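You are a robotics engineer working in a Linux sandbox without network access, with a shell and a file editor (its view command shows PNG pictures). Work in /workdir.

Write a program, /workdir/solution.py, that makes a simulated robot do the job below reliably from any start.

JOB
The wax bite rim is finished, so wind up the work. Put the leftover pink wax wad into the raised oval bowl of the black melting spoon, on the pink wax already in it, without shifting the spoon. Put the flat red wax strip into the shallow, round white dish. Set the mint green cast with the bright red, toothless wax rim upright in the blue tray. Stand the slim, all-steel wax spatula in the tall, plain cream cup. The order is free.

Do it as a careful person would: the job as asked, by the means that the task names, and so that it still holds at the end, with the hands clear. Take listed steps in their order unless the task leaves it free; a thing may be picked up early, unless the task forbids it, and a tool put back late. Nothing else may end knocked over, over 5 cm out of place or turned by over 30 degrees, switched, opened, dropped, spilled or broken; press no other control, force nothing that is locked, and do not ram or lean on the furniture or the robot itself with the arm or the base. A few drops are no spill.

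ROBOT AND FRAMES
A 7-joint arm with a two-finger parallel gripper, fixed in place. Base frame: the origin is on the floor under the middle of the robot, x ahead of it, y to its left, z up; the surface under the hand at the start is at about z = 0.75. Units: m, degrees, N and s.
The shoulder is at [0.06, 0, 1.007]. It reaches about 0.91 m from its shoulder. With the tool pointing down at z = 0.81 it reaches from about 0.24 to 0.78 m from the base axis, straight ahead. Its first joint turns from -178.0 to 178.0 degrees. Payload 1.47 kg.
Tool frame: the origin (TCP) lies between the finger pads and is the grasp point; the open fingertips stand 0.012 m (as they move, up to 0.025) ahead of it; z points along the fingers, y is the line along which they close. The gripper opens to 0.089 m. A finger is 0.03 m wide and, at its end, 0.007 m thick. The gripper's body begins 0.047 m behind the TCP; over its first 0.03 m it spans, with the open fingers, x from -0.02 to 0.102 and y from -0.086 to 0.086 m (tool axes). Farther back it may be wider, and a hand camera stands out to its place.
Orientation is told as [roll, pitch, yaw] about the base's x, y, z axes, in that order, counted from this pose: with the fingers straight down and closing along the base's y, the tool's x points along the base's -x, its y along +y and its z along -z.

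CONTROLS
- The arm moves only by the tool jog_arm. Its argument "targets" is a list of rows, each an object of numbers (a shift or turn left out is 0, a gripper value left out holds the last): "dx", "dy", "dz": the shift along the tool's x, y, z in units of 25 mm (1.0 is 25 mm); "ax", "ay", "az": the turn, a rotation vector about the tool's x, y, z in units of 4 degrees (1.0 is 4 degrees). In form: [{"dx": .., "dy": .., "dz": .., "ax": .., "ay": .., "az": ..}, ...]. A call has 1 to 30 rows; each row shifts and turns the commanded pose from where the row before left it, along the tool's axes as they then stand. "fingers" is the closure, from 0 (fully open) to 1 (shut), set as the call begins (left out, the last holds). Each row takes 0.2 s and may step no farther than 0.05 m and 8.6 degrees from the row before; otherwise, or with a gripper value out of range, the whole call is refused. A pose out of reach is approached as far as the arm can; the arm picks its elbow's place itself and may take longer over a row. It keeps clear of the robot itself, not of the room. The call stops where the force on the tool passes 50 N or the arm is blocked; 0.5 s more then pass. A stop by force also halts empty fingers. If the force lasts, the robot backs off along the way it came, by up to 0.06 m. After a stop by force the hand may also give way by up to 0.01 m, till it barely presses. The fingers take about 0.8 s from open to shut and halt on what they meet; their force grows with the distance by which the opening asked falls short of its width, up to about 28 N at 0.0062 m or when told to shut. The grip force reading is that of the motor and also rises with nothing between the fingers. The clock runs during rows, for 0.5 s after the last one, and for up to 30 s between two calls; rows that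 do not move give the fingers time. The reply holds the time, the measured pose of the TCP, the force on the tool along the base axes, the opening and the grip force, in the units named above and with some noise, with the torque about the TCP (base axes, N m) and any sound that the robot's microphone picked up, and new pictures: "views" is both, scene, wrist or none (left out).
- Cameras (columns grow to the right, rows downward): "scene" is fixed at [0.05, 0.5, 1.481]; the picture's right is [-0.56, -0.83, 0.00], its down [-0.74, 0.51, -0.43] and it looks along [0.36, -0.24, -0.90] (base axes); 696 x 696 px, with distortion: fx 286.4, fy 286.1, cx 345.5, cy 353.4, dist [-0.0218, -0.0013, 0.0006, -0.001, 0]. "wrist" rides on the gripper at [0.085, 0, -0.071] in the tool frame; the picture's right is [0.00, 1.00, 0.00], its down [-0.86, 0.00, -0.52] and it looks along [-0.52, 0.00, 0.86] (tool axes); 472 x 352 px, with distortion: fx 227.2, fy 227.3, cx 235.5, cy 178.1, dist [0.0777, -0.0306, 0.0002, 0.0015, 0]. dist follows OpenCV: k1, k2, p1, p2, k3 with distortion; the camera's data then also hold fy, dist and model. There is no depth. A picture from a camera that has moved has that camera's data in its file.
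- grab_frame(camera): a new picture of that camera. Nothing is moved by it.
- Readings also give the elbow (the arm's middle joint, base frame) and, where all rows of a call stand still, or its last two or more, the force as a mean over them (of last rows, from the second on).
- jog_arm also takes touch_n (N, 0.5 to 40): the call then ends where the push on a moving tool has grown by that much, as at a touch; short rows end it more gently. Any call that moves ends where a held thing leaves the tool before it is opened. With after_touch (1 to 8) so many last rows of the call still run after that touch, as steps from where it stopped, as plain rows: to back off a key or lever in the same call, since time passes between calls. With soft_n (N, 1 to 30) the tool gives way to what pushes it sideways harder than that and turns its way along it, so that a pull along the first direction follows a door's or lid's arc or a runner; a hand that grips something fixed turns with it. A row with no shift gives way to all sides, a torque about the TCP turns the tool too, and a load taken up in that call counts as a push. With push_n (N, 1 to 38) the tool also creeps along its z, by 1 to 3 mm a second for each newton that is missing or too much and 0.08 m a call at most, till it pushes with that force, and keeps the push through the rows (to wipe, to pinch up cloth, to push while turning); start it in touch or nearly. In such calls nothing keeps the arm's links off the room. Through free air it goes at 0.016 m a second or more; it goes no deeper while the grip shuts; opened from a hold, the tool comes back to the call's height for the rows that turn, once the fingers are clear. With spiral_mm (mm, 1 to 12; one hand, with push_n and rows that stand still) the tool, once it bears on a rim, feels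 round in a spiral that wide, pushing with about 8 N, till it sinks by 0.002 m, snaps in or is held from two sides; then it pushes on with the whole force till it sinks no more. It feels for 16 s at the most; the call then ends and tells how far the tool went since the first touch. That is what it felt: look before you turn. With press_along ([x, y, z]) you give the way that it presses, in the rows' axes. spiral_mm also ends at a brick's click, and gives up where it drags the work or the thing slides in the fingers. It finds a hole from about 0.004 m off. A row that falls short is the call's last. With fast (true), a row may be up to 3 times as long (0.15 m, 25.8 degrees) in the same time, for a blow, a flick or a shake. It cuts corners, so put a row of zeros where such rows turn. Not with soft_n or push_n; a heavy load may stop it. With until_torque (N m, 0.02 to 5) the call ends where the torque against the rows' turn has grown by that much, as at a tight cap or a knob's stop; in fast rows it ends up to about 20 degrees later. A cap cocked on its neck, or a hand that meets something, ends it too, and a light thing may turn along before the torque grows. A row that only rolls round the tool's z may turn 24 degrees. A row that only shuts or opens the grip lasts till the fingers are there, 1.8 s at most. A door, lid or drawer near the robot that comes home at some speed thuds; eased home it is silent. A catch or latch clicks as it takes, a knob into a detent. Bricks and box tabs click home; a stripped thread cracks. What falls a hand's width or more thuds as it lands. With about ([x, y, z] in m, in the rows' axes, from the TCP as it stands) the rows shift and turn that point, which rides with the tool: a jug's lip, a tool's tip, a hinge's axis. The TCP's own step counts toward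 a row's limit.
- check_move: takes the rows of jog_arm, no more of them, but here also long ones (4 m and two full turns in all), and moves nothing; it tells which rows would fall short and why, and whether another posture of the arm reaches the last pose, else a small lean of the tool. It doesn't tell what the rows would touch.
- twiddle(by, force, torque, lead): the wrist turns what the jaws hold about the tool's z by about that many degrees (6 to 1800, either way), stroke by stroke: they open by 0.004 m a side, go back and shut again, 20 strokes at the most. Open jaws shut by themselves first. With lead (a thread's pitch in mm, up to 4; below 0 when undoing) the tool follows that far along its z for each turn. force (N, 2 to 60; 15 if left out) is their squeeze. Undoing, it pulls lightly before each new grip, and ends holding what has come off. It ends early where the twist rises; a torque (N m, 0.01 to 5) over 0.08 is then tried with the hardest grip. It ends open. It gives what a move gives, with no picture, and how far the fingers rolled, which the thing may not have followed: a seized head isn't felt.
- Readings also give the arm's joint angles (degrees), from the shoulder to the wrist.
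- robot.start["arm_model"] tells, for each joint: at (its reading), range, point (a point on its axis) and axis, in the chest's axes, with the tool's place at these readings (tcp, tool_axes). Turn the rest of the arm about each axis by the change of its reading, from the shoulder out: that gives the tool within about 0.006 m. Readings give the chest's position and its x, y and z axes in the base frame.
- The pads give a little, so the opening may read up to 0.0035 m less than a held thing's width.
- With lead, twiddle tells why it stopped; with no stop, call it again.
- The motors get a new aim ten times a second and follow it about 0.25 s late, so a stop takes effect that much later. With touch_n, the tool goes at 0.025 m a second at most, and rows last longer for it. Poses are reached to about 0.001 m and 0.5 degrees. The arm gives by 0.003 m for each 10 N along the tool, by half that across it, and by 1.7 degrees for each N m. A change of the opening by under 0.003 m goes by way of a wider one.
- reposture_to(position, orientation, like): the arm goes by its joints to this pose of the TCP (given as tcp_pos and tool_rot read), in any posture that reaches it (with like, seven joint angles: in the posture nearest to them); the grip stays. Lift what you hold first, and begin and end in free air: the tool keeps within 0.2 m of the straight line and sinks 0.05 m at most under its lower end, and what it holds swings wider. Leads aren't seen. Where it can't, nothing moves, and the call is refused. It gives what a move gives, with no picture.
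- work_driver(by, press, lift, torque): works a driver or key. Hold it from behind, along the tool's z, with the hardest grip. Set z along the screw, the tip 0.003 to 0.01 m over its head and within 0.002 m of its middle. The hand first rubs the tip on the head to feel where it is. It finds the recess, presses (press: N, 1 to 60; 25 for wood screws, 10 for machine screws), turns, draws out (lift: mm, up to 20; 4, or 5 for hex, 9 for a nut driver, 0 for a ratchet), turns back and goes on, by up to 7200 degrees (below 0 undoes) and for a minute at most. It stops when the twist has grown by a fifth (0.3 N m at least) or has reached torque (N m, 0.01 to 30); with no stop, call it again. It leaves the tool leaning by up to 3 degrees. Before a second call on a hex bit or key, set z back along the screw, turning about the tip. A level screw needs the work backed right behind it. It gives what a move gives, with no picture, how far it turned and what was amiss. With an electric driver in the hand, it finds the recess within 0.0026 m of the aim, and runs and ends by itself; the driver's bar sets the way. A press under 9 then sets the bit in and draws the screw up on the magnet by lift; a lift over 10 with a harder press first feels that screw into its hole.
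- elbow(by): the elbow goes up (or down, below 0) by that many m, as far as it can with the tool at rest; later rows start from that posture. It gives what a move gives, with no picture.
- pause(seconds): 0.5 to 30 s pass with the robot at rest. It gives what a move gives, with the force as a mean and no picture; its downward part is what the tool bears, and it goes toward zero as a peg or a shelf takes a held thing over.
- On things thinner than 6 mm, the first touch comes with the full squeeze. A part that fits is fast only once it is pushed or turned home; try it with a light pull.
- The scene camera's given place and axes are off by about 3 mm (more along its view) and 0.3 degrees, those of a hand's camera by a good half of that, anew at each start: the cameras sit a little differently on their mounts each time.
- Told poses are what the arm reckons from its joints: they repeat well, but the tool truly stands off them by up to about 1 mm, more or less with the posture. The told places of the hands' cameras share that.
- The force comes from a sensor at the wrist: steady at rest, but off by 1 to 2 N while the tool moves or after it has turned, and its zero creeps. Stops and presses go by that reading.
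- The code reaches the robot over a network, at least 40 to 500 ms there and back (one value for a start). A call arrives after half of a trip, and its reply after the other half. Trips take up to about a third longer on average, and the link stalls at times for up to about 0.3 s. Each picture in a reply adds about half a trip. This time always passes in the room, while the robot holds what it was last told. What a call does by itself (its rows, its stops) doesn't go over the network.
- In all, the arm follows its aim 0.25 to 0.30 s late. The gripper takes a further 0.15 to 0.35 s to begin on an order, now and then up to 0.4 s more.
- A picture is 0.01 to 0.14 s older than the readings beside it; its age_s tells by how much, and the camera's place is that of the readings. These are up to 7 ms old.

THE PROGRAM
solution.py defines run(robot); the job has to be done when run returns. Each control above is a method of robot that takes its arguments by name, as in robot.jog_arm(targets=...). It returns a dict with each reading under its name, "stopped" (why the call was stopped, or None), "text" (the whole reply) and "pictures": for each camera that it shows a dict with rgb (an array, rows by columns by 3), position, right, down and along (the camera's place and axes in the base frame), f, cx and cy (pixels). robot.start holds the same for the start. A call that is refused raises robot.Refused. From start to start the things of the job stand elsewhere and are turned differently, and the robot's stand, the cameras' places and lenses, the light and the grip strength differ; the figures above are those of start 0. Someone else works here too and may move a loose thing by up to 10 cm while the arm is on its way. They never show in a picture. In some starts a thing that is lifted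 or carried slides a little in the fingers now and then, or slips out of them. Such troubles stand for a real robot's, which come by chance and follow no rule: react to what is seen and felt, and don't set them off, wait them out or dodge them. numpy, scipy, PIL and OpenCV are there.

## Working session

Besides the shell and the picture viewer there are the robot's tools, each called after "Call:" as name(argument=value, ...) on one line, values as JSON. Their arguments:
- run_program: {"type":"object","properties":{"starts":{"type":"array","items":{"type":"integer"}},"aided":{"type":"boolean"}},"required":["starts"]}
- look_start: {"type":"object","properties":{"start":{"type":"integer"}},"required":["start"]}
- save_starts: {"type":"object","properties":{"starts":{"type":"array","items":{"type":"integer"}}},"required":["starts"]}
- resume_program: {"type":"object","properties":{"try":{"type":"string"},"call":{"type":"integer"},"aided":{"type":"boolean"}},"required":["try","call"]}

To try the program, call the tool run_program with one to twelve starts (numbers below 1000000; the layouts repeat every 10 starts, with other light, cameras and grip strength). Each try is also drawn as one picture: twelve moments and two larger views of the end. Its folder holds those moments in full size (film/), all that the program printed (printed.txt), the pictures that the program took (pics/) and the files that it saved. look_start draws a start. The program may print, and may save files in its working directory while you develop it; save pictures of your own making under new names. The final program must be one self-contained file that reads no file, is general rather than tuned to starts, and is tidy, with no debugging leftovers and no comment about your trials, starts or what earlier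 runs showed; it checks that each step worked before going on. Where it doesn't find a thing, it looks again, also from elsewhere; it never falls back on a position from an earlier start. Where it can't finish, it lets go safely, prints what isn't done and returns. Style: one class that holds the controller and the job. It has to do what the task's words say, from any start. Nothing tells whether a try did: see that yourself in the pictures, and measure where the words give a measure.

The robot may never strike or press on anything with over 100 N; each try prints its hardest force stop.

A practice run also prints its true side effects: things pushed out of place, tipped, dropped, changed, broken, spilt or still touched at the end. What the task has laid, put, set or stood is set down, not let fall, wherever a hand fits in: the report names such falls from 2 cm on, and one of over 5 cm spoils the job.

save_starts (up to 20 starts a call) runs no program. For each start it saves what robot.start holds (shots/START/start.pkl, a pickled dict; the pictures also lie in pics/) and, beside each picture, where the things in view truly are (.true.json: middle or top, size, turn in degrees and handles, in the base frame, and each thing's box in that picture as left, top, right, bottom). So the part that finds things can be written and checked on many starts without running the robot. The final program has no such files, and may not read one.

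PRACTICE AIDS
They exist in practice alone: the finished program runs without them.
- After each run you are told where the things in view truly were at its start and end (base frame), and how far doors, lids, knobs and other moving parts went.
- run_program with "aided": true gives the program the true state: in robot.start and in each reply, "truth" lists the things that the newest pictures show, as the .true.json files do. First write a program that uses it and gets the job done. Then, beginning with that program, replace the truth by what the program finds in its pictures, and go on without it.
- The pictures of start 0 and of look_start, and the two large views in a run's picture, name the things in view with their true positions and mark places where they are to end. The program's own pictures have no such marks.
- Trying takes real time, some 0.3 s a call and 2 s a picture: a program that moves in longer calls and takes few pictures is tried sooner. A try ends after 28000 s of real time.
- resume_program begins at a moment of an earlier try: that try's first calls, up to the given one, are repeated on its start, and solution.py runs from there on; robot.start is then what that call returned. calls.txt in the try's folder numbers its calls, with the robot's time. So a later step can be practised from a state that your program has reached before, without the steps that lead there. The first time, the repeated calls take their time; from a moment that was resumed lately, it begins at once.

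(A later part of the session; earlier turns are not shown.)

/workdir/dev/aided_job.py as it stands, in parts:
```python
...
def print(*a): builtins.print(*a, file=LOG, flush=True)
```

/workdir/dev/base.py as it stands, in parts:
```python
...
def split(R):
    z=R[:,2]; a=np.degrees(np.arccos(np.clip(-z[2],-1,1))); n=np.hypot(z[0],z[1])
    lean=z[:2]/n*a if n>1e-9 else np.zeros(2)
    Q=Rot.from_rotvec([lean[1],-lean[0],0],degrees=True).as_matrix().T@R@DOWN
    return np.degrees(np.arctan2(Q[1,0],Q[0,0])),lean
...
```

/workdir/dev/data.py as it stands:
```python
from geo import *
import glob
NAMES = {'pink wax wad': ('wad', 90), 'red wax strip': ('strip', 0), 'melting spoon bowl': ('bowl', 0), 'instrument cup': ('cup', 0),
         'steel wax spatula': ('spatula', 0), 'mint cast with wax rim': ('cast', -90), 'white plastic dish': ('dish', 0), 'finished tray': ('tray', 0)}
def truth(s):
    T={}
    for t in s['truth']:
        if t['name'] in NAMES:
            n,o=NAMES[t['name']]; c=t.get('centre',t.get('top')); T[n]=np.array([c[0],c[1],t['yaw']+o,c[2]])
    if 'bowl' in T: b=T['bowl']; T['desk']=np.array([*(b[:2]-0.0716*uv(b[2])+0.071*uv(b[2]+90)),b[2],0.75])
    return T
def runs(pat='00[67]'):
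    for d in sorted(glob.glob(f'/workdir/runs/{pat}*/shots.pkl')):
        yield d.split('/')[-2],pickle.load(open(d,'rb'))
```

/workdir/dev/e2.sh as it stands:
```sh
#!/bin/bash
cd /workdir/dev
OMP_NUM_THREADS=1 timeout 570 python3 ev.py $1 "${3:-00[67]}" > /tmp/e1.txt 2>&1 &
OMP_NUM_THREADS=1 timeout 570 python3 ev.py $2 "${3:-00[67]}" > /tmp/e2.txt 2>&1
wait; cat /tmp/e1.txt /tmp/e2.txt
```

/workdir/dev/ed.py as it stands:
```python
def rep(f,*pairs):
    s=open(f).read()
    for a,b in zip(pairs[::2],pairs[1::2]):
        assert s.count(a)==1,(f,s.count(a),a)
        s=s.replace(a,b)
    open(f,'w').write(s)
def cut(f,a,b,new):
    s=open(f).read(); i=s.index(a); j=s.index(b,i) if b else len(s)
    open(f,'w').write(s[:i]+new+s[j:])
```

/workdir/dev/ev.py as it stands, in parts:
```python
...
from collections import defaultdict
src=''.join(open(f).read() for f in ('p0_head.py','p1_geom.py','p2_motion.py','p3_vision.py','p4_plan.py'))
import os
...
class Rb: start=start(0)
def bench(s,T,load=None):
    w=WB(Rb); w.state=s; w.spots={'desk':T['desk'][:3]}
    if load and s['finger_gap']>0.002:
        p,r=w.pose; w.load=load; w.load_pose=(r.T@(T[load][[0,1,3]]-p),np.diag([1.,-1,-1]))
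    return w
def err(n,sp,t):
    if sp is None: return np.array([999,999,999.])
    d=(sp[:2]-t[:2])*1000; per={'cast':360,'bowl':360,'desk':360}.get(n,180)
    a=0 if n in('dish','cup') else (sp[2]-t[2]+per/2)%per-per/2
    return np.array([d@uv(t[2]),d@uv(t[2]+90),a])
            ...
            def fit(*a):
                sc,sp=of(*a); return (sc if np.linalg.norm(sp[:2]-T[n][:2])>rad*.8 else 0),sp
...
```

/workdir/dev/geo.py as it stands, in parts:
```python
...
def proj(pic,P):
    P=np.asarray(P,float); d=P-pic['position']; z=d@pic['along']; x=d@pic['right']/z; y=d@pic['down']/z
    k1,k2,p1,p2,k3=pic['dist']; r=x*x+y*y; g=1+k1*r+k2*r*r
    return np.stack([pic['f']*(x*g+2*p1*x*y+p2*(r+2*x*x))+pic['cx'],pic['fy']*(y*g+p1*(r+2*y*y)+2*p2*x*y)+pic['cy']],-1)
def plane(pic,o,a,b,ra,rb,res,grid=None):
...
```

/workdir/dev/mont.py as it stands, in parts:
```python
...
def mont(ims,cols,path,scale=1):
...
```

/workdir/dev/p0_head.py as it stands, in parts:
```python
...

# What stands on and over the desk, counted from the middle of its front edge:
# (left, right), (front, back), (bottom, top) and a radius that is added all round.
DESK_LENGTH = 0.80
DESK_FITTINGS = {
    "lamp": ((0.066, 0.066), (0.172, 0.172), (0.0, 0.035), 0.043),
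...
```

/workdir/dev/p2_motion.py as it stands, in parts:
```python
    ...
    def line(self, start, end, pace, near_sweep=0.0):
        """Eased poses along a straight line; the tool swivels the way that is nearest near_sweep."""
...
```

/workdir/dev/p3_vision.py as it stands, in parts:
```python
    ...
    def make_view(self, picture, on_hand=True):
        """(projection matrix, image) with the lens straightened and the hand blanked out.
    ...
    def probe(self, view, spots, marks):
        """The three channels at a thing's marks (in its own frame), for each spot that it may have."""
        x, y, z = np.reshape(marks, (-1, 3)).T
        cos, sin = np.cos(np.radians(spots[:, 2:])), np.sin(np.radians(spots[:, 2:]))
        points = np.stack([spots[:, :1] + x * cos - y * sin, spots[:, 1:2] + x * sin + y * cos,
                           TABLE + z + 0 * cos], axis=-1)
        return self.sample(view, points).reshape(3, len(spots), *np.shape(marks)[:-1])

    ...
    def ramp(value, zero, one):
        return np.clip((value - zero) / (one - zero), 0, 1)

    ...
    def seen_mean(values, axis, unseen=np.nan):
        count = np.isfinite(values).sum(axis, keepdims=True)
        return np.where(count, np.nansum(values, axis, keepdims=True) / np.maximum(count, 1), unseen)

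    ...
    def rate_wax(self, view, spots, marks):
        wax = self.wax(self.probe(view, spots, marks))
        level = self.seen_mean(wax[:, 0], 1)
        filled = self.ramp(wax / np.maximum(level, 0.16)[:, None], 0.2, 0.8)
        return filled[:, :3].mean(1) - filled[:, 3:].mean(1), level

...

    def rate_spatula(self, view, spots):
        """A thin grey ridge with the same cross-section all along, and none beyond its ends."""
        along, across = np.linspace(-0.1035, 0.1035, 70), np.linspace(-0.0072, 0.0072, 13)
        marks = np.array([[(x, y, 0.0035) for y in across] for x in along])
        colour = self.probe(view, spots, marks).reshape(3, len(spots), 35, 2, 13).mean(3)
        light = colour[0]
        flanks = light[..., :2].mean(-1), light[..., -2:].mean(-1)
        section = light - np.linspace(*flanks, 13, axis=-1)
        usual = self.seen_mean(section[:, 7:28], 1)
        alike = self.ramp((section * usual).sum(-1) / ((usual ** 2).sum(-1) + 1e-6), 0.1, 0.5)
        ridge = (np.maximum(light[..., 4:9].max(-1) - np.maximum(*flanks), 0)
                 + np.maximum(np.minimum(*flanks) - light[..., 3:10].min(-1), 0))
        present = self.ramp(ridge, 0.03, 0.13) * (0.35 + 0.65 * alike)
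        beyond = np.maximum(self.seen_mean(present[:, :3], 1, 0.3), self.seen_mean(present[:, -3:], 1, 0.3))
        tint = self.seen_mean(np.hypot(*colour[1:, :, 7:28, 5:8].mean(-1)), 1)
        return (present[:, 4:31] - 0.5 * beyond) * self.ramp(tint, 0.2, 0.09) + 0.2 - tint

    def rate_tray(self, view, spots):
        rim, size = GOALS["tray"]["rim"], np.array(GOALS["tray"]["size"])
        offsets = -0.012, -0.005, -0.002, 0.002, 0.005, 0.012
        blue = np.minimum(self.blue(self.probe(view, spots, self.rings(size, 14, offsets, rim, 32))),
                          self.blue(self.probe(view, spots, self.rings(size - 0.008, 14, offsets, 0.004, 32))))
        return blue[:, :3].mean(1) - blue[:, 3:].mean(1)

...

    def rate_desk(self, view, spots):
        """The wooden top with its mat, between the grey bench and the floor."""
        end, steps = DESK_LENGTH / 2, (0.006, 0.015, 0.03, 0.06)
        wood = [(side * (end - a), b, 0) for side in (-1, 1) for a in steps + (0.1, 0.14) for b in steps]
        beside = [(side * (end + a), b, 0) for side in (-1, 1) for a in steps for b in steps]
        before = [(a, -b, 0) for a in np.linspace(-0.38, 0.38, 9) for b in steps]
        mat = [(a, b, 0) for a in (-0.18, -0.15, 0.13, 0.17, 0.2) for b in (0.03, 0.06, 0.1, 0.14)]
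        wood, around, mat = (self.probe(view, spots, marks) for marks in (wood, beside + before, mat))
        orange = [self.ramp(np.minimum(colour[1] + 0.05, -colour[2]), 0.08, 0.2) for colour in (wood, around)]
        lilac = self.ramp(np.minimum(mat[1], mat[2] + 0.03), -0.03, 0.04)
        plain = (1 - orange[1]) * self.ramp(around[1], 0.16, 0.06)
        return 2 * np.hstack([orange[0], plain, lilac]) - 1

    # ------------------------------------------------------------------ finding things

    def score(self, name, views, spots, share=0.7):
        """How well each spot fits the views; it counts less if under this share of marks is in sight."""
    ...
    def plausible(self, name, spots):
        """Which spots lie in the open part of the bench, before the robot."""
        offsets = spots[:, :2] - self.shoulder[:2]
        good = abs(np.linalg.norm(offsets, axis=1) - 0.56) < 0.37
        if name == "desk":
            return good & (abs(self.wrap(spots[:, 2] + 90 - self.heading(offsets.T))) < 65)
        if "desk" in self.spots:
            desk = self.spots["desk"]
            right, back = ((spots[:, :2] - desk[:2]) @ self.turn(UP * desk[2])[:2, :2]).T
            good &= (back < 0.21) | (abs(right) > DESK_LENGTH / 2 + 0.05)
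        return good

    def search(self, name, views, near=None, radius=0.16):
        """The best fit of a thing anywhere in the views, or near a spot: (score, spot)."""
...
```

```bash
cd /workdir/dev && python3 - <<'E'
from data import *
I=[]
for run,S in runs():
    T={}
    row=[]
    sv=[s for t,s in S if t=='survey'][:5]
    T=truth(S[0][1]); sp=T['spatula']; P=np.array([sp[0],sp[1],.7535])
    sv=sorted(sv,key=lambda s:np.linalg.norm(proj(s['pictures']['wrist'],P)-(236,150)))[:1]
    d={t:s for t,s in S}
    for s in sv+[d.get('look spatula'),d.get('hover spatula'),d.get('at spatula',d['hover spatula'])]:
        a=np.append(uv(sp[2]),0); b=np.append(uv(sp[2]+90),0)
        im=plane(s['pictures']['wrist'],P,a,b,(-.11,.11),(-.018,.018),.00047)
        for x in(-.0825,.0825): cv2.line(im,(int((x+.11)/.00047),0),(int((x+.11)/.00047),15),(0,255,0),1)
        im[-2:]=0; im[:,-2:]=0
        I.append(im)
mont(I,4,'/tmp/a.png')
E
```

```text
(no output)
```

View /tmp/a.png

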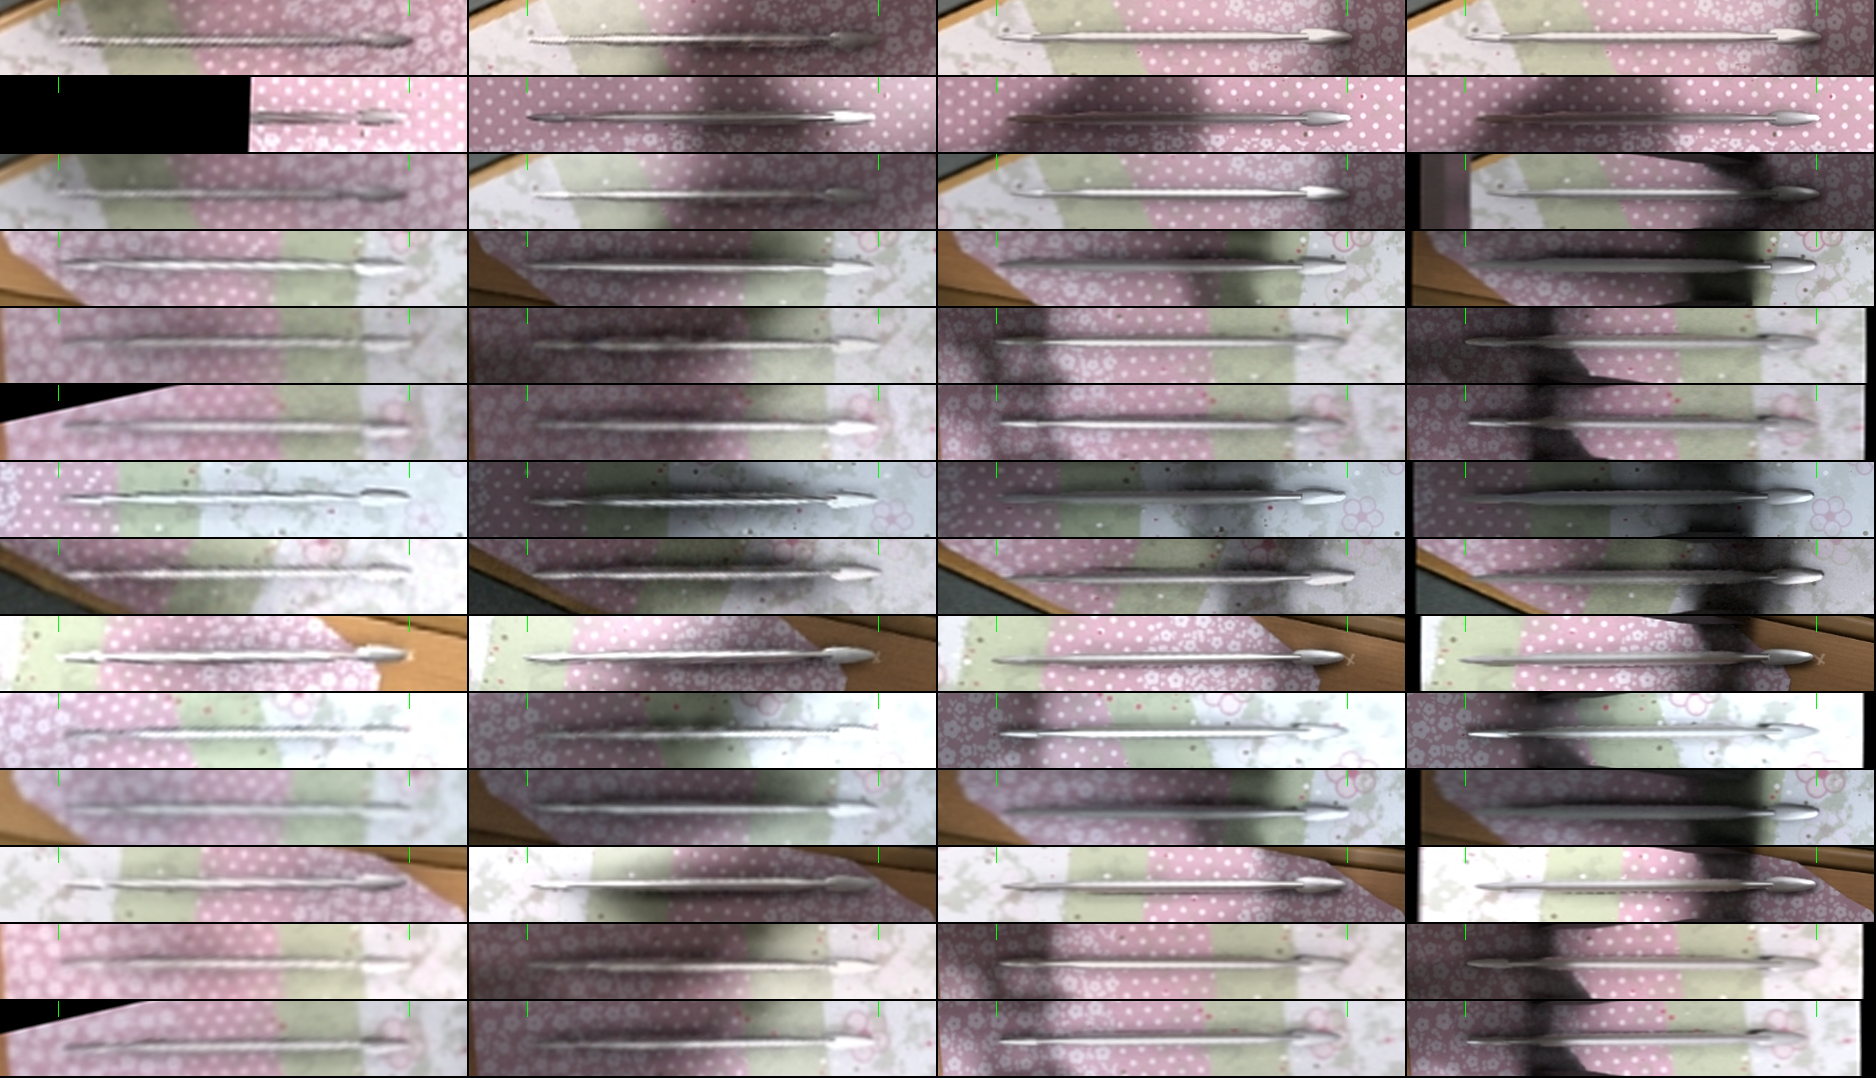

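```bash
cd /workdir/dev && cat > dk.py <<'E'
from ev import *
I=[]
for run,S in runs():
    sv=[s for t,s in S if t=='survey'][:5]; T=truth(S[0][1])
    V=[bench(s,T).make_view(s['pictures']['wrist']) for s in sv]; w=bench(sv[0],T)
    v=w.make_view(S[0][1]['pictures']['scene'],False); o=w.search('desk',[v]); f=w.fit('desk',V,o[1])
    print(run,round(o[0],2),err('desk',o[1],T['desk']).round(),round(f[0],2),err('desk',f[1],T['desk']).round(), w.score('desk',[v],T['desk'][None,:3]).round(2), w.score('desk',V,T['desk'][None,:3]).round(2))
    d=T['desk']; a=np.append(uv(d[2]),0); b=-np.append(uv(d[2]+90),0)
    I.append(plane(S[0][1]['pictures']['scene'],d[[0,1,3]],a,b,(-.8,.6),(-.5,.4),.003,0.1))
mont(I[:12],4,'/tmp/a.png')
E
python3 dk.py
```

```text
006_start0 0.82 [ 1. -4.  0.] 0.86 [-3.  4.  0.] [0.8] [0.82]
006_start11 0.85 [-9. 39. -5.] 0.74 [ 1. 62. -9.] [0.67] [0.8]
007_start10 0.49 [ -6.  87. -17.] 0.69 [-4. 61. -9.] [0.49] [0.83]
007_start16 0.88 [-7.  0.  0.] 0.86 [-3.  4.  0.] [0.79] [0.82]
007_start18 0.6 [ 4. 31. -8.] 0.73 [-6. 48. -8.] [0.4] [0.74]
007_start19 0.65 [ 0. 14. -1.] 0.79 [-4. -2.  0.] [0.53] [0.73]
007_start2 0.82 [-2. 45. -7.] 0.82 [  3.  77. -11.] [0.79] [0.76]
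007_start3 0.9 [ 3. 12.  1.] 0.91 [-4.  4.  0.] [0.75] [0.84]
007_start4 0.72 [7. 8. 0.] 0.74 [-1.  0.  0.] [0.68] [0.74]
007_start5 0.94 [-3. -5.  0.] 0.86 [-7. -1.  0.] [0.9] [0.83]
007_start6 0.88 [-8.  4.  0.] 0.81 [-8.  4.  0.] [0.75] [0.77]
007_start7 0.6 [  2.  50. -10.] 0.71 [ 3. 58. -9.] [0.51] [0.82]
007_start8 0.61 [-23.  43.  -9.] 0.73 [-7. 45. -8.] [0.48] [0.76]
007_start9 0.77 [ 1. -0.  0.] 0.78 [-7. -4.  0.] [0.77] [0.71]
```

View /tmp/a.png

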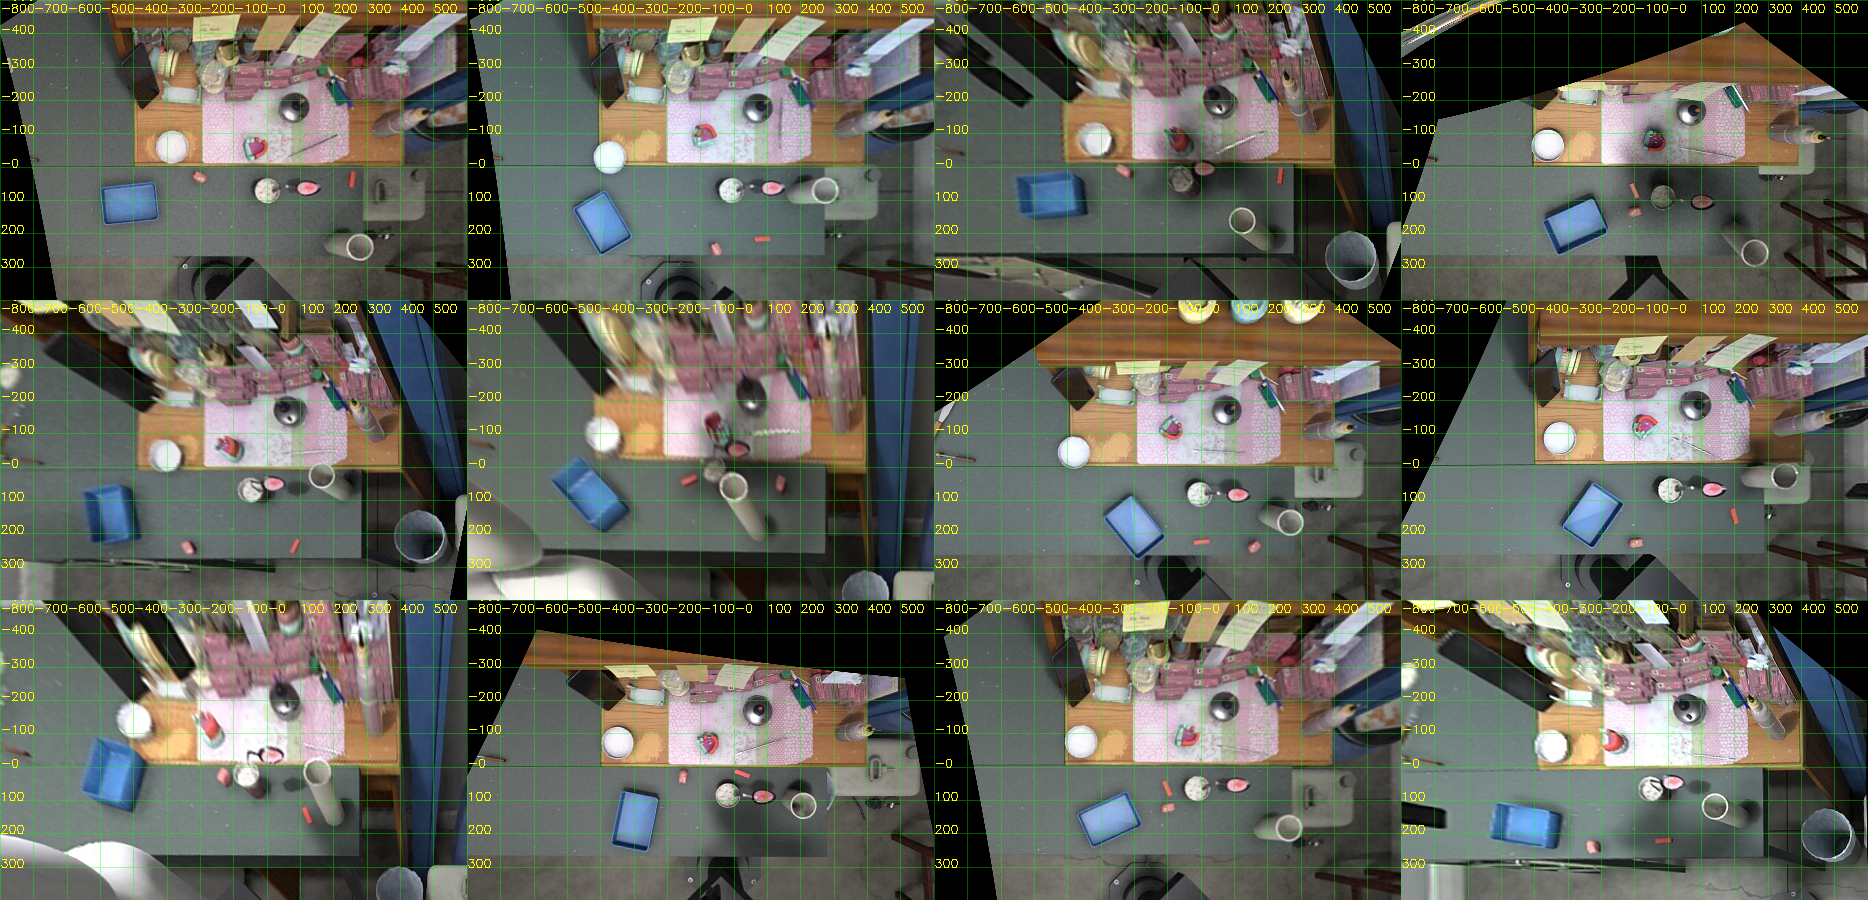

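```bash
cd /workdir/dev && python3 - <<'E'
from ed import *
cut('p3_vision.py','    def rate_desk','    # ------------------------------------------------------------------ finding things','''    def rate_desk(self, view, spots):
        """A light, warm top against the dull bench and floor: wood at both ends, a mat between."""
        end, insets = DESK_LENGTH / 2, np.array([0.003, 0.012, 0.03])
        edge = [[(a, inset, 0) for a in np.linspace(-0.37, 0.37, 20)]
                + [(side * (end - inset), b, 0) for side in (-1, 1) for b in np.linspace(0.02, 0.16, 7)]
                for inset in (*insets, *-insets)]
        light, red, _ = self.probe(view, spots, edge)
        warm = red + 0.25 * light
        wood, mat = (self.probe(view, spots, list(product(rights, (0.025, 0.08, 0.14), [0])))
                     for rights in ((-0.36, -0.25, 0.27, 0.36), (-0.17, -0.05, 0.1, 0.2)))
        return np.hstack([self.ramp(warm[:, :3] - warm[:, 3:], 0.05, 0.25).mean(1),
                          self.ramp(np.minimum(wood[1] + 0.05, -wood[2]), 0.08, 0.2),
                          self.ramp(np.minimum(mat[1], mat[2] + 0.03), -0.03, 0.04)])

''')
cut('p3_vision.py','    def rate_spatula','    def rate_tray','''    def rate_spatula(self, view, spots):
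        """A thin ridge, brighter or greyer than both its flanks, that ends where it should."""
        marks = list(product(np.linspace(-0.101, 0.101, 102), np.linspace(-0.0056, 0.0056, 9), [0.0035]))
        light, red, blue = self.probe(view, spots, marks).reshape(3, len(spots), 34, 3, 9)
        tint = np.hypot(red, blue)

        def ridge(values):
            return np.max([values[..., k] - np.maximum(values[..., k - 3:k].min(-1), values[..., k + 1:k + 4].min(-1))
                           for k in (3, 4, 5)], axis=0)

        present = self.ramp(ridge(light - 2 * tint).min(2), 0.02, 0.13)
        ends = [self.seen_mean(part[:, 3:6], 1, 0.5) - self.seen_mean(part[:, :3], 1, 0.5)
                for part in (present, present[:, ::-1])]
        steel = self.ramp(self.seen_mean(tint[:, 7:27, :, 3:6].mean(2).min(2), 1), 0.2, 0.1)
        return (0.75 * present[:, 4:30] + 0.2 * sum(ends)) * steel

''')
rep('p3_vision.py','''        wax = self.wax(self.probe(view, spots, marks))
        level = self.seen_mean(wax[:, 0], 1)
        filled = self.ramp(wax / np.maximum(level, 0.16)[:, None], 0.2, 0.8)
''','''        colour = self.probe(view, spots, marks)
        wax, lighter = self.wax(colour), colour[0] - self.seen_mean(colour[0, :, -1:], 2)
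        level = self.seen_mean(wax[:, 0], 1)
        glare = self.ramp(lighter, 0.2, 0.45) * self.ramp(self.seen_mean(wax[:, 1:3], (1, 2)), 0.03, 0.08)
        filled = np.maximum(self.ramp(wax / np.maximum(level, 0.16)[:, None], 0.2, 0.8),
                            glare * self.ramp(level, 0.3, 0.2)[:, None])
''',
'''            good &= (back < 0.21) | (abs(right) > DESK_LENGTH / 2 + 0.05)
''','''            good &= np.any([(a < right) & (right < b) & (c < back) & (back < d)
                            for (a, b), (c, d) in WORK_AREAS], axis=0)
''')
rep('p0_head.py','DESK_LENGTH = 0.80\nDESK_FITTINGS','DESK_FITTINGS',
'# What stands on and over the desk, counted from the middle of its front edge:\n# (left, right), (front, back), (bottom, top) and a radius that is added all round.\n',
'''# The open parts of the desk and of the bench before and beside it, counted from the middle of the
# desk's front edge: (left, right), (front, back).
DESK_LENGTH = 0.80
WORK_AREAS = [((-0.41, 0.41), (-0.01, 0.21)), ((-0.80, 0.29), (-0.28, 0.0)), ((-0.80, -0.40), (-0.01, 0.35))]
# What stands on and over the desk, likewise, with (bottom, top) and a radius added all round.
''')
E
python3 dk.py; ./e2.sh wad,strip,dish,cup spatula
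```

```text
006_start0 0.81 [15.  3.  0.] 0.87 [7. 7. 0.] [0.73] [0.68]
006_start11 0.76 [-8.  3.  0.] 0.83 [8. 7. 0.] [0.7] [0.65]
007_start10 0.74 [-1. 12.  0.] 0.86 [3. 4. 0.] [0.64] [0.73]
007_start16 0.81 [-6.  4.  0.] 0.88 [6. 8. 0.] [0.73] [0.73]
007_start18 0.79 [  4. -11.   0.] 0.88 [4. 5. 0.] [0.69] [0.73]
007_start19 0.7 [-2. 21. -1.] 0.89 [2. 1. 0.] [0.53] [0.84]
007_start2 0.77 [7. 0. 0.] 0.79 [15.  4.  0.] [0.74] [0.62]
007_start3 0.76 [-0. 10.  0.] 0.86 [4. 6. 0.] [0.64] [0.68]
007_start4 0.68 [1. 6. 0.] 0.8 [5. 6. 0.] [0.65] [0.67]
007_start5 0.87 [1. 0. 0.] 0.82 [5. 4. 0.] [0.87] [0.75]
007_start6 0.81 [-7.  4.  0.] 0.82 [1. 4. 0.] [0.73] [0.74]
007_start7 0.77 [ 6. -4.  1.] 0.87 [2. 4. 0.] [0.7] [0.8]
007_start8 0.76 [-10.   1.   0.] 0.9 [6. 5. 0.] [0.74] [0.83]
007_start9 0.82 [7. 3. 0.] 0.87 [3. 3. 0.] [0.76] [0.87]
cup     FALSE         top [('3', 0.57, [172, -141]), ('19', 0.56, [36, 51]), ('5', 0.56, [-78, -139])]
cup     FALSE survey  top [('11', 0.43, [-176, 92]), ('7', 0.42, [78, 41]), ('10', 0.42, [-32, 49])]
cup     check   14 score [0.88 0.94] 19 mean [0.4 0.3 0. ] max [2.8 3.  0. ] t 0.1
cup     down    14 score [0. 0.] 0 mean [0. 0. 0.] max [0. 0. 0.] t 0.0
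cup     goal    14 score [0.89 0.96] 0 mean [0.4 0.3 0. ] max [2.8 2.7 0. ] t 0.0
cup     over    14 score [0. 0.] 0 mean [0. 0. 0.] max [0. 0. 0.] t 0.0
cup     survey  14 score [0.76 0.96] 0 mean [0.4 0.2 0. ] max [3.3 2.4 0. ] t 0.6
dish    FALSE         top [('2', 0.89, [137, -655]), ('19', 0.85, [-446, 217]), ('9', 0.83, [-448, 217])]
dish    FALSE survey  top [('2', 0.53, [461, -593]), ('7', 0.49, [537, 441]), ('6', 0.46, [427, 418])]
dish    check   14 score [0.85 0.9 ] 3 mean [0.4 0.2 0. ] max [2.6 1.9 0. ] t 0.1
dish    down    14 score [0. 0.] 0 mean [0.3 0.5 0. ] max [2.5 2.  0. ] t 0.0
dish    goal    17 score [0.   0.98] 8 mean [58.9 59.  58.8] max [999. 999. 999.] t 0.0
dish    over    14 score [0.97 0.99] 4 mean [0.  0.3 0. ] max [3. 3. 0.] t 0.0
dish    survey  14 score [0.66 0.94] 11 mean [0.3 0.2 0. ] max [4.2 6.7 0. ] t 0.7
strip   FALSE         top [('16', 0.81, [40, -194]), ('4', 0.81, [-301, -154]), ('8', 0.81, [131, -502])]
strip   FALSE survey  top [('10', 0.73, [-239, 80]), ('3', 0.73, [-290, 252]), ('0', 0.72, [-242, 85])]
strip   at      15 score [0.83 0.91] 8 mean [-1.1 -0.2 -0.1] max [3.  2.5 1.5] t 0.0
strip   hover   17 score [0.89 0.96] 8 mean [-0.9 -0.   0.1] max [3.5 2.  3. ] t 0.0
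strip   look    17 score [0.62 0.92] 7 mean [-0.1  0.1 -0. ] max [1.7 2.1 3. ] t 0.0
strip   survey  14 score [0.68 0.76] 8 mean [-0.  -0.3 -0.8] max [2.6 2.3 3.5] t 0.4
wad     FALSE         top [('4', 0.75, [85, -235]), ('6', 0.75, [168, -4]), ('2', 0.74, [-91, -223])]
wad     FALSE survey  top [('8', 0.59, [123, 289]), ('7', 0.57, [-32, -198]), ('18', 0.57, [124, 284])]
wad     at      13 score [0.   0.84] 4 mean [ 0.1  0.6 -1. ] max [7.7 3.9 7.5] t 0.0
wad     hover   15 score [0.83 0.94] 9 mean [ 0.2  0.8 -1.7] max [4.5 2.9 6. ] t 0.0
wad     look    15 score [0.97 0.99] 5 mean [ 0.3  0.6 -0.9] max [2.4 1.7 6. ] t 0.0
wad     survey  14 score [0.76 0.9 ] 6 mean [ 0.   0.1 -1.4] max [3.  1.6 4.5] t 0.3
spatula FALSE         top [('18', 1.15, [-77, -216]), ('8', 1.12, [-77, -217]), ('3', 0.97, [-50, -213])]
spatula FALSE survey  top [('11', 0.87, [31, 258]), ('5', 0.84, [-309, 64]), ('16', 0.83, [-259, -107])]
spatula at      12 score [0.81 1.  ] 7 mean [ 0.6  0.9 -0.1] max [30.   3.   1.5] t 0.0
spatula hover   14 score [0.83 0.98] 7 mean [ 4.1  1.  -0.1] max [25.5  4.   2.2] t 0.0
spatula look    14 score [0.87 1.05] 5 mean [-1.5  0.6  0.2] max [38.4  2.7  1.9] t 0.2
spatula survey  14 score [0.54 0.81] 0 mean [-34.8  10.5  10.8] max [308.8 258.   87.6] t 3.7
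```

View /tmp/ev_spatula.png

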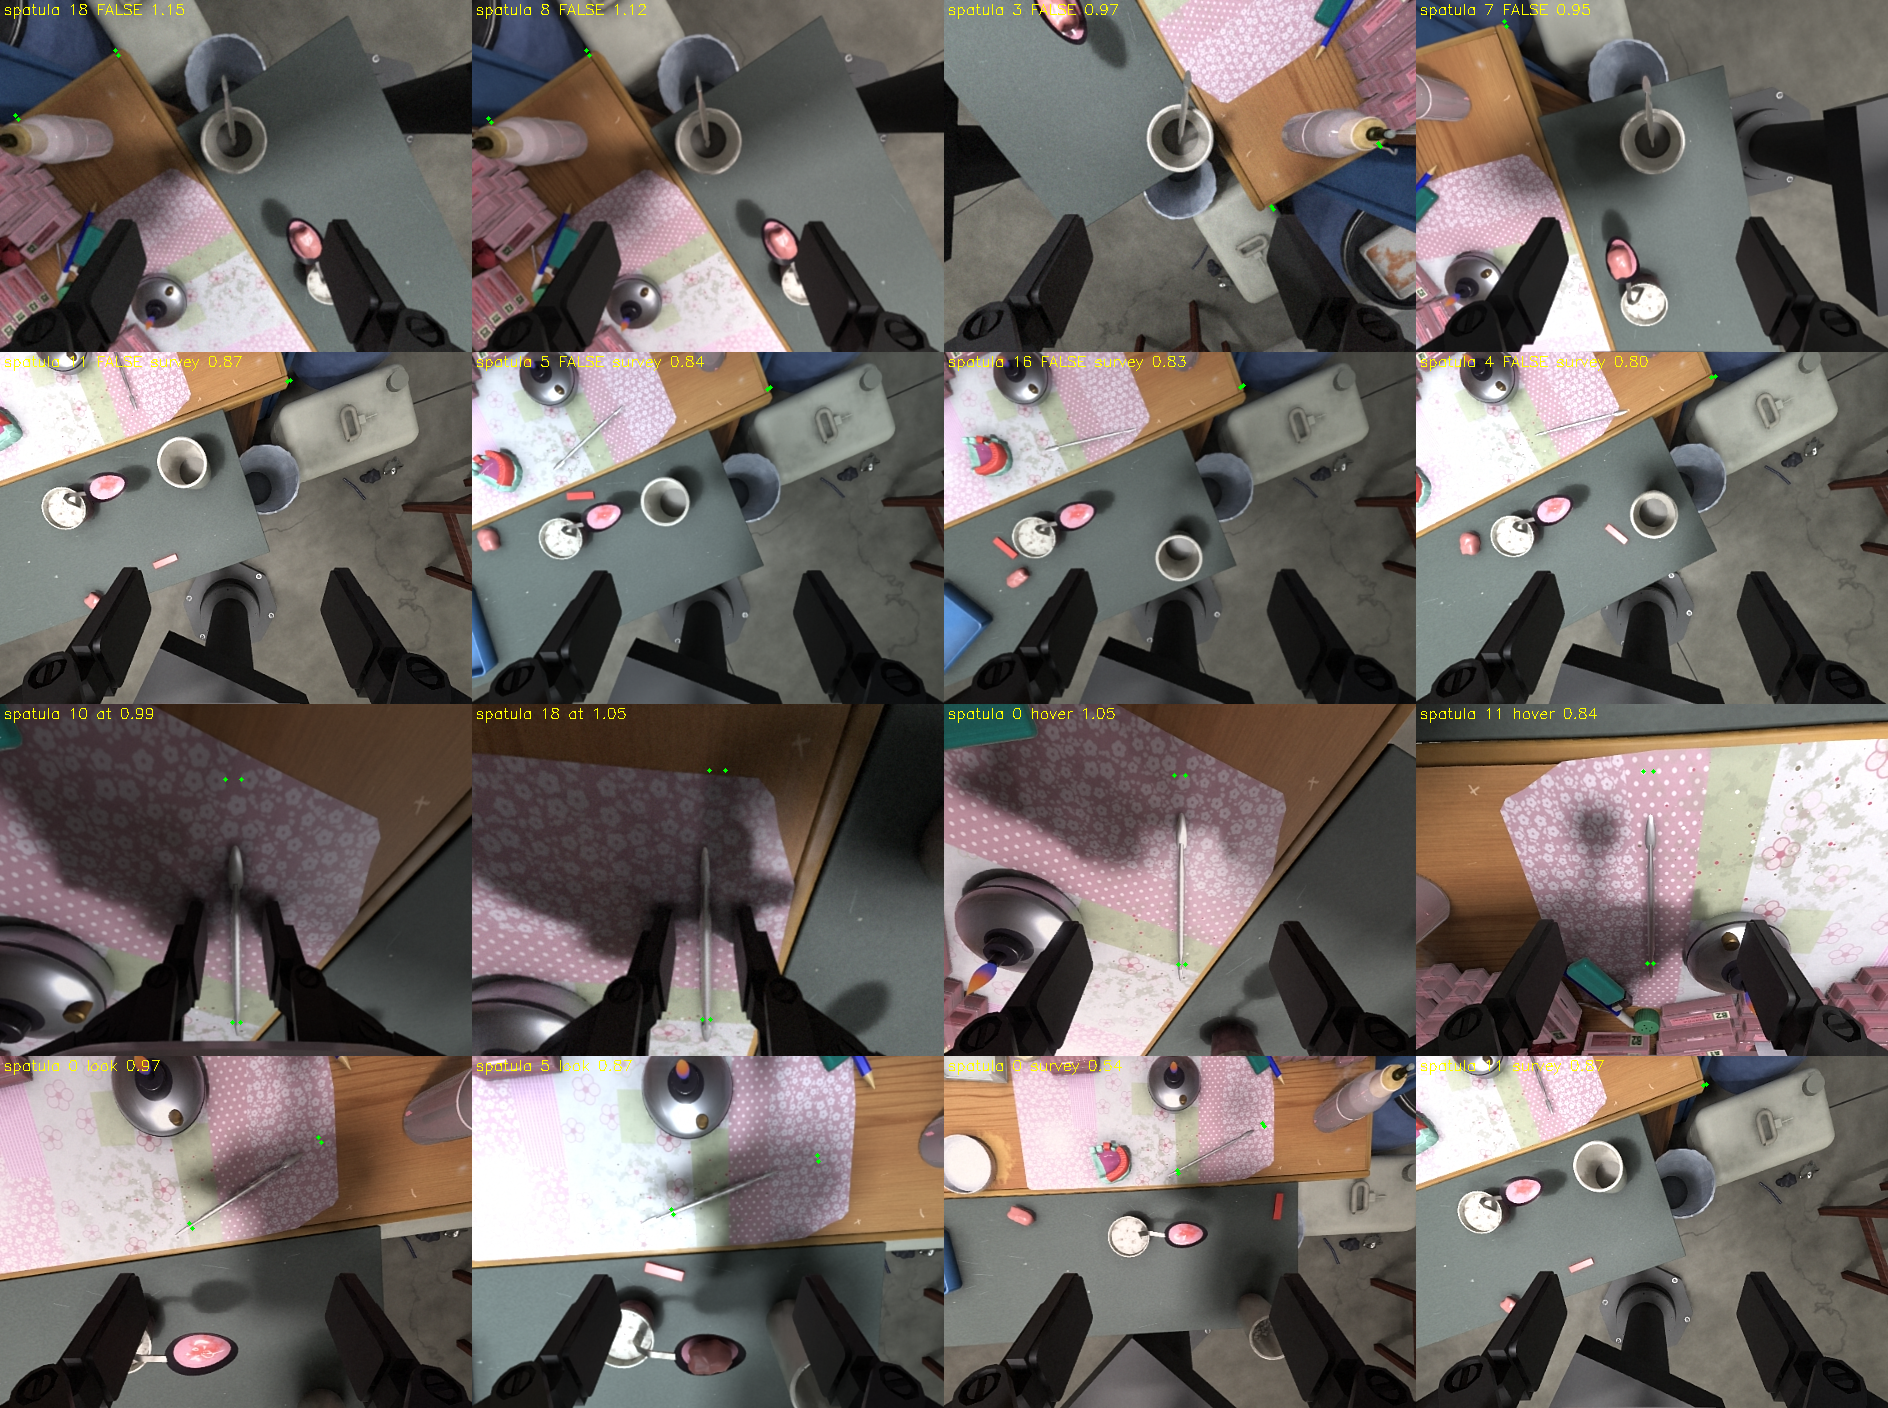

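```bash
cd /workdir/dev && cat > sp1.py <<'E'
from ev import *
D=[]
for run,S in runs():
    T=truth(S[0][1]); t=T['spatula']
    for tag,s in S:
        if tag=='lifted spatula': break
        if 'wrist' not in s['pictures']: continue
        if tag.split()[0] in('lifted','goal','over','down'): continue
        w=bench(s,T); v=w.make_view(s['pictures']['wrist'])
        c=w.probe(v,t[None,:3],[(x,0,.003) for x in np.linspace(-.09,.09,19)])
        if np.isfinite(c).mean()>0.9 and tag.split()[0] in ('survey','look','check') or 'spatula' in tag: D.append((run[9:],tag,(v[0],v[1].astype(np.float16)),t))
pickle.dump(D,open('/tmp/sp.pkl','wb')); print(len(D))
E
python3 sp1.py
cat > sp2.py <<'E'
from ev import *
from scipy.ndimage import uniform_filter1d as uf
D=pickle.load(open('/tmp/sp.pkl','rb')); w=WB(Rb)
xs=np.arange(-.125,.1251,.002); ys=np.linspace(-.0056,.0056,9)
rows=[]
for run,tag,v,t in D:
    if tag not in('look spatula','hover spatula'): continue
    v=(v[0],v[1].astype(np.float32))
    sp=w.fit('spatula',[v],t[:3])[1]; sp[:2]-=uv(sp[2])*((sp[:2]-t[:2])@uv(sp[2]))
    c=w.probe(v,sp[None],[[(x,y,.0035) for y in ys] for x in xs])[:,0]
    c=c*np.array([1,2,1])[:,None,None]
    gy=np.diff(c,axis=2); gx=np.diff(c,axis=1)
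    same=(gy[:,2:]*gy[:,:-2]).sum((0,2)); tot=((gy[:,2:]**2+gy[:,:-2]**2)/2).sum((0,2))
    f1=np.pad(same/(tot+0.004),1)
    ey=(gy**2).sum(0)[:,1:-1].mean(1); ex=np.pad((gx**2).sum(0)[:,3:6].mean(1),(0,1))
    f2=(ey-ex)/(ey+ex+0.001)
    f3=uf(np.nan_to_num(f1),3)
    im=np.vstack([np.repeat(np.repeat(np.nan_to_num(f).clip(0,1)[None]*255,7,1),8,0) for f in(f1,f2)])
    L=np.nan_to_num((c[0].T-3.5)*125).clip(0,255); im=np.vstack([np.repeat(np.repeat(L,7,1),4,0),im,np.full((6,im.shape[1]),128)]).astype(np.uint8)
    im=np.dstack([im]*3)
    for x in(-.0825,.0825): cv2.line(im,(int((x+.126)/.002*7),0),(int((x+.126)/.002*7),99),(0,255,0),1)
    rows.append(im)
mont(rows,2,'/tmp/a.png')
E
python3 sp2.py
```

```text
101
```

View /tmp/a.png

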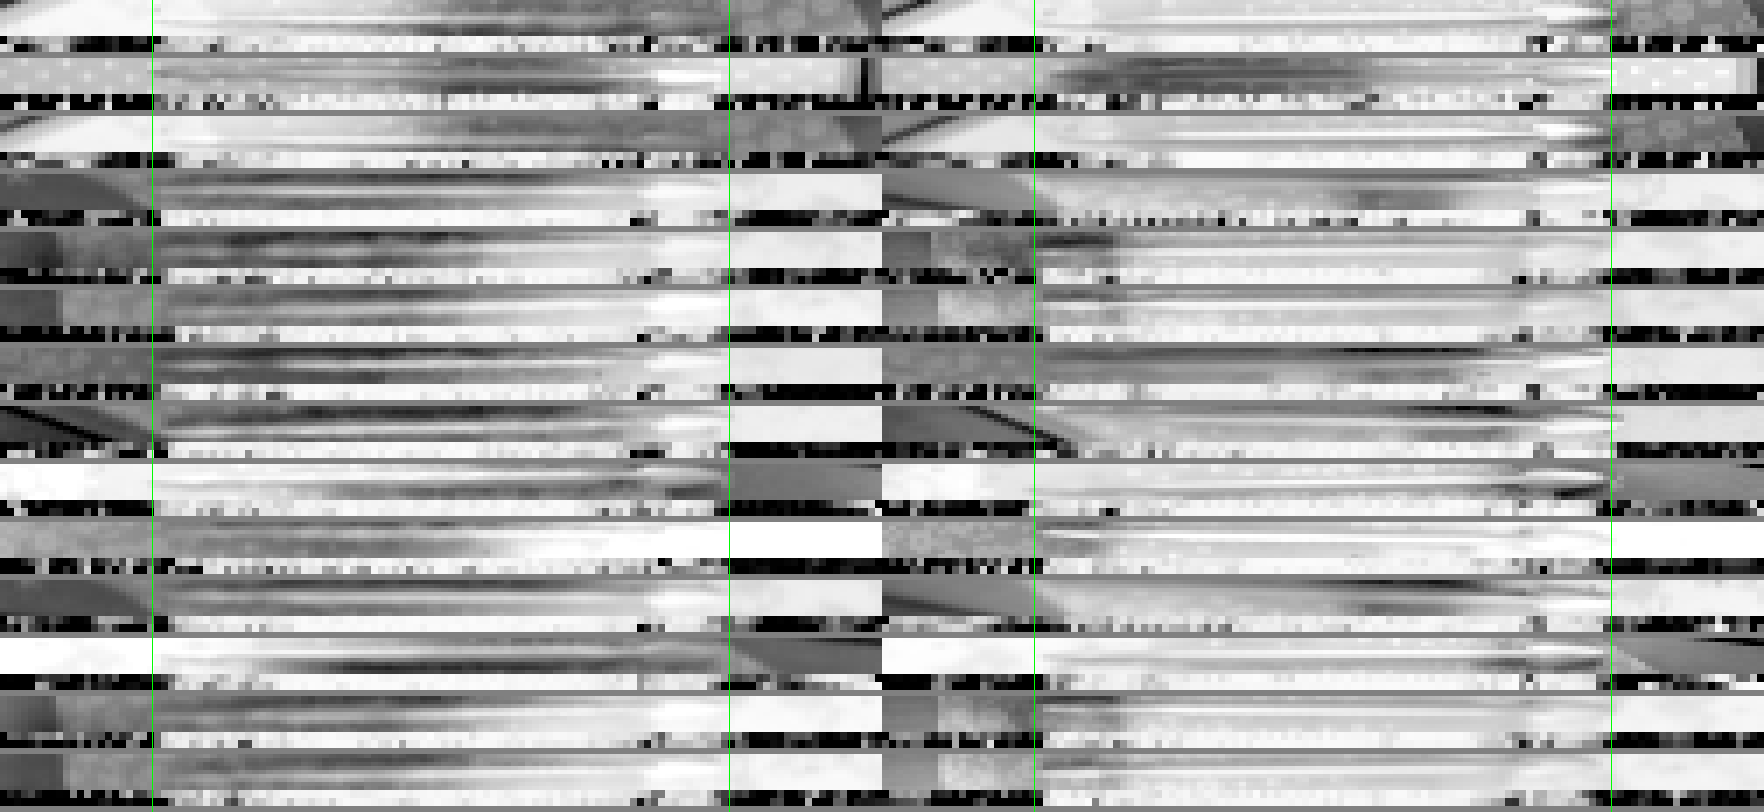

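```bash
cd /workdir/dev && python3 - <<'E'
from ed import *
cut('p3_vision.py','    def rate_spatula','    def rate_tray','''    def rate_spatula(self, view, spots):
        """Long parallel edges that end where they should, along a grey shaft with a gleam on top."""
        marks = list(product(np.linspace(-0.1, 0.1, 51), np.linspace(-0.0056, 0.0056, 9), [0.0035]))
        colour = self.probe(view, spots, np.reshape(marks, (51, 9, 3)))
        slopes = np.diff(colour) * np.reshape((1, 2, 1), (3, 1, 1, 1))
        a, b = slopes[:, :, 1:], slopes[:, :, :-1]
        lined = self.ramp((2 * a * b).sum((0, 3)) / ((a * a + b * b).sum((0, 3)) + 0.008), 0.1, 0.8)
        beyond = self.seen_mean(lined[:, :5], 1, 0.4) + self.seen_mean(lined[:, -5:], 1, 0.4)
        light, red, blue = self.seen_mean(colour[:, :, 13:38], 2)
        shine = light - red
        gleam = shine[..., 3:6].max(-1) - np.maximum(shine[..., :4].min(-1), shine[..., 5:].min(-1))
        tint = np.hypot(red, blue)[..., 3:6].mean(-1)
        border = np.hypot(red[..., 0] - red[..., -1], blue[..., 0] - blue[..., -1])
        steel = self.ramp(gleam, 0.0, 0.08) * self.ramp(tint, 0.2, 0.11) * self.ramp(border, 0.3, 0.15)
        return (lined[:, 6:44] - 0.25 * beyond + 0.3 * np.minimum(gleam, 0.4) - 0.5 * tint) * steel

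''')
E
./e2.sh spatula desk
```

```text
spatula FALSE         top [('16', 0.94, [71, 321]), ('7', 0.9, [44, -292]), ('4', 0.9, [-473, -138])]
spatula FALSE survey  top [('0', 0.65, [-33, -321]), ('16', 0.64, [-149, 264]), ('10', 0.62, [-167, 33])]
spatula at      12 score [0.95 1.01] 10 mean [ 1.   0.4 -0.5] max [7.5 2.5 2.2] t 0.0
spatula hover   14 score [0.61 1.  ] 11 mean [ 1.8  0.2 -0.4] max [25.5  3.   2.2] t 0.0
spatula look    14 score [0.96 1.  ] 6 mean [ 0.3  0.8 -0.7] max [3.7 3.3 2.5] t 0.1
spatula survey  14 score [0.36 0.76] 11 mean [-31.9  23.8  -7.6] max [532.  178.7  81.8] t 1.4
desk    scene   14 score [0.68 0.77] 4 mean [0.4 3.8 0. ] max [14.8 21.3  1. ] t 0.3
desk    survey  14 score [0.79 0.86] 2 mean [5.  4.9 0. ] max [14.9  8.3  0. ] t 0.0
```

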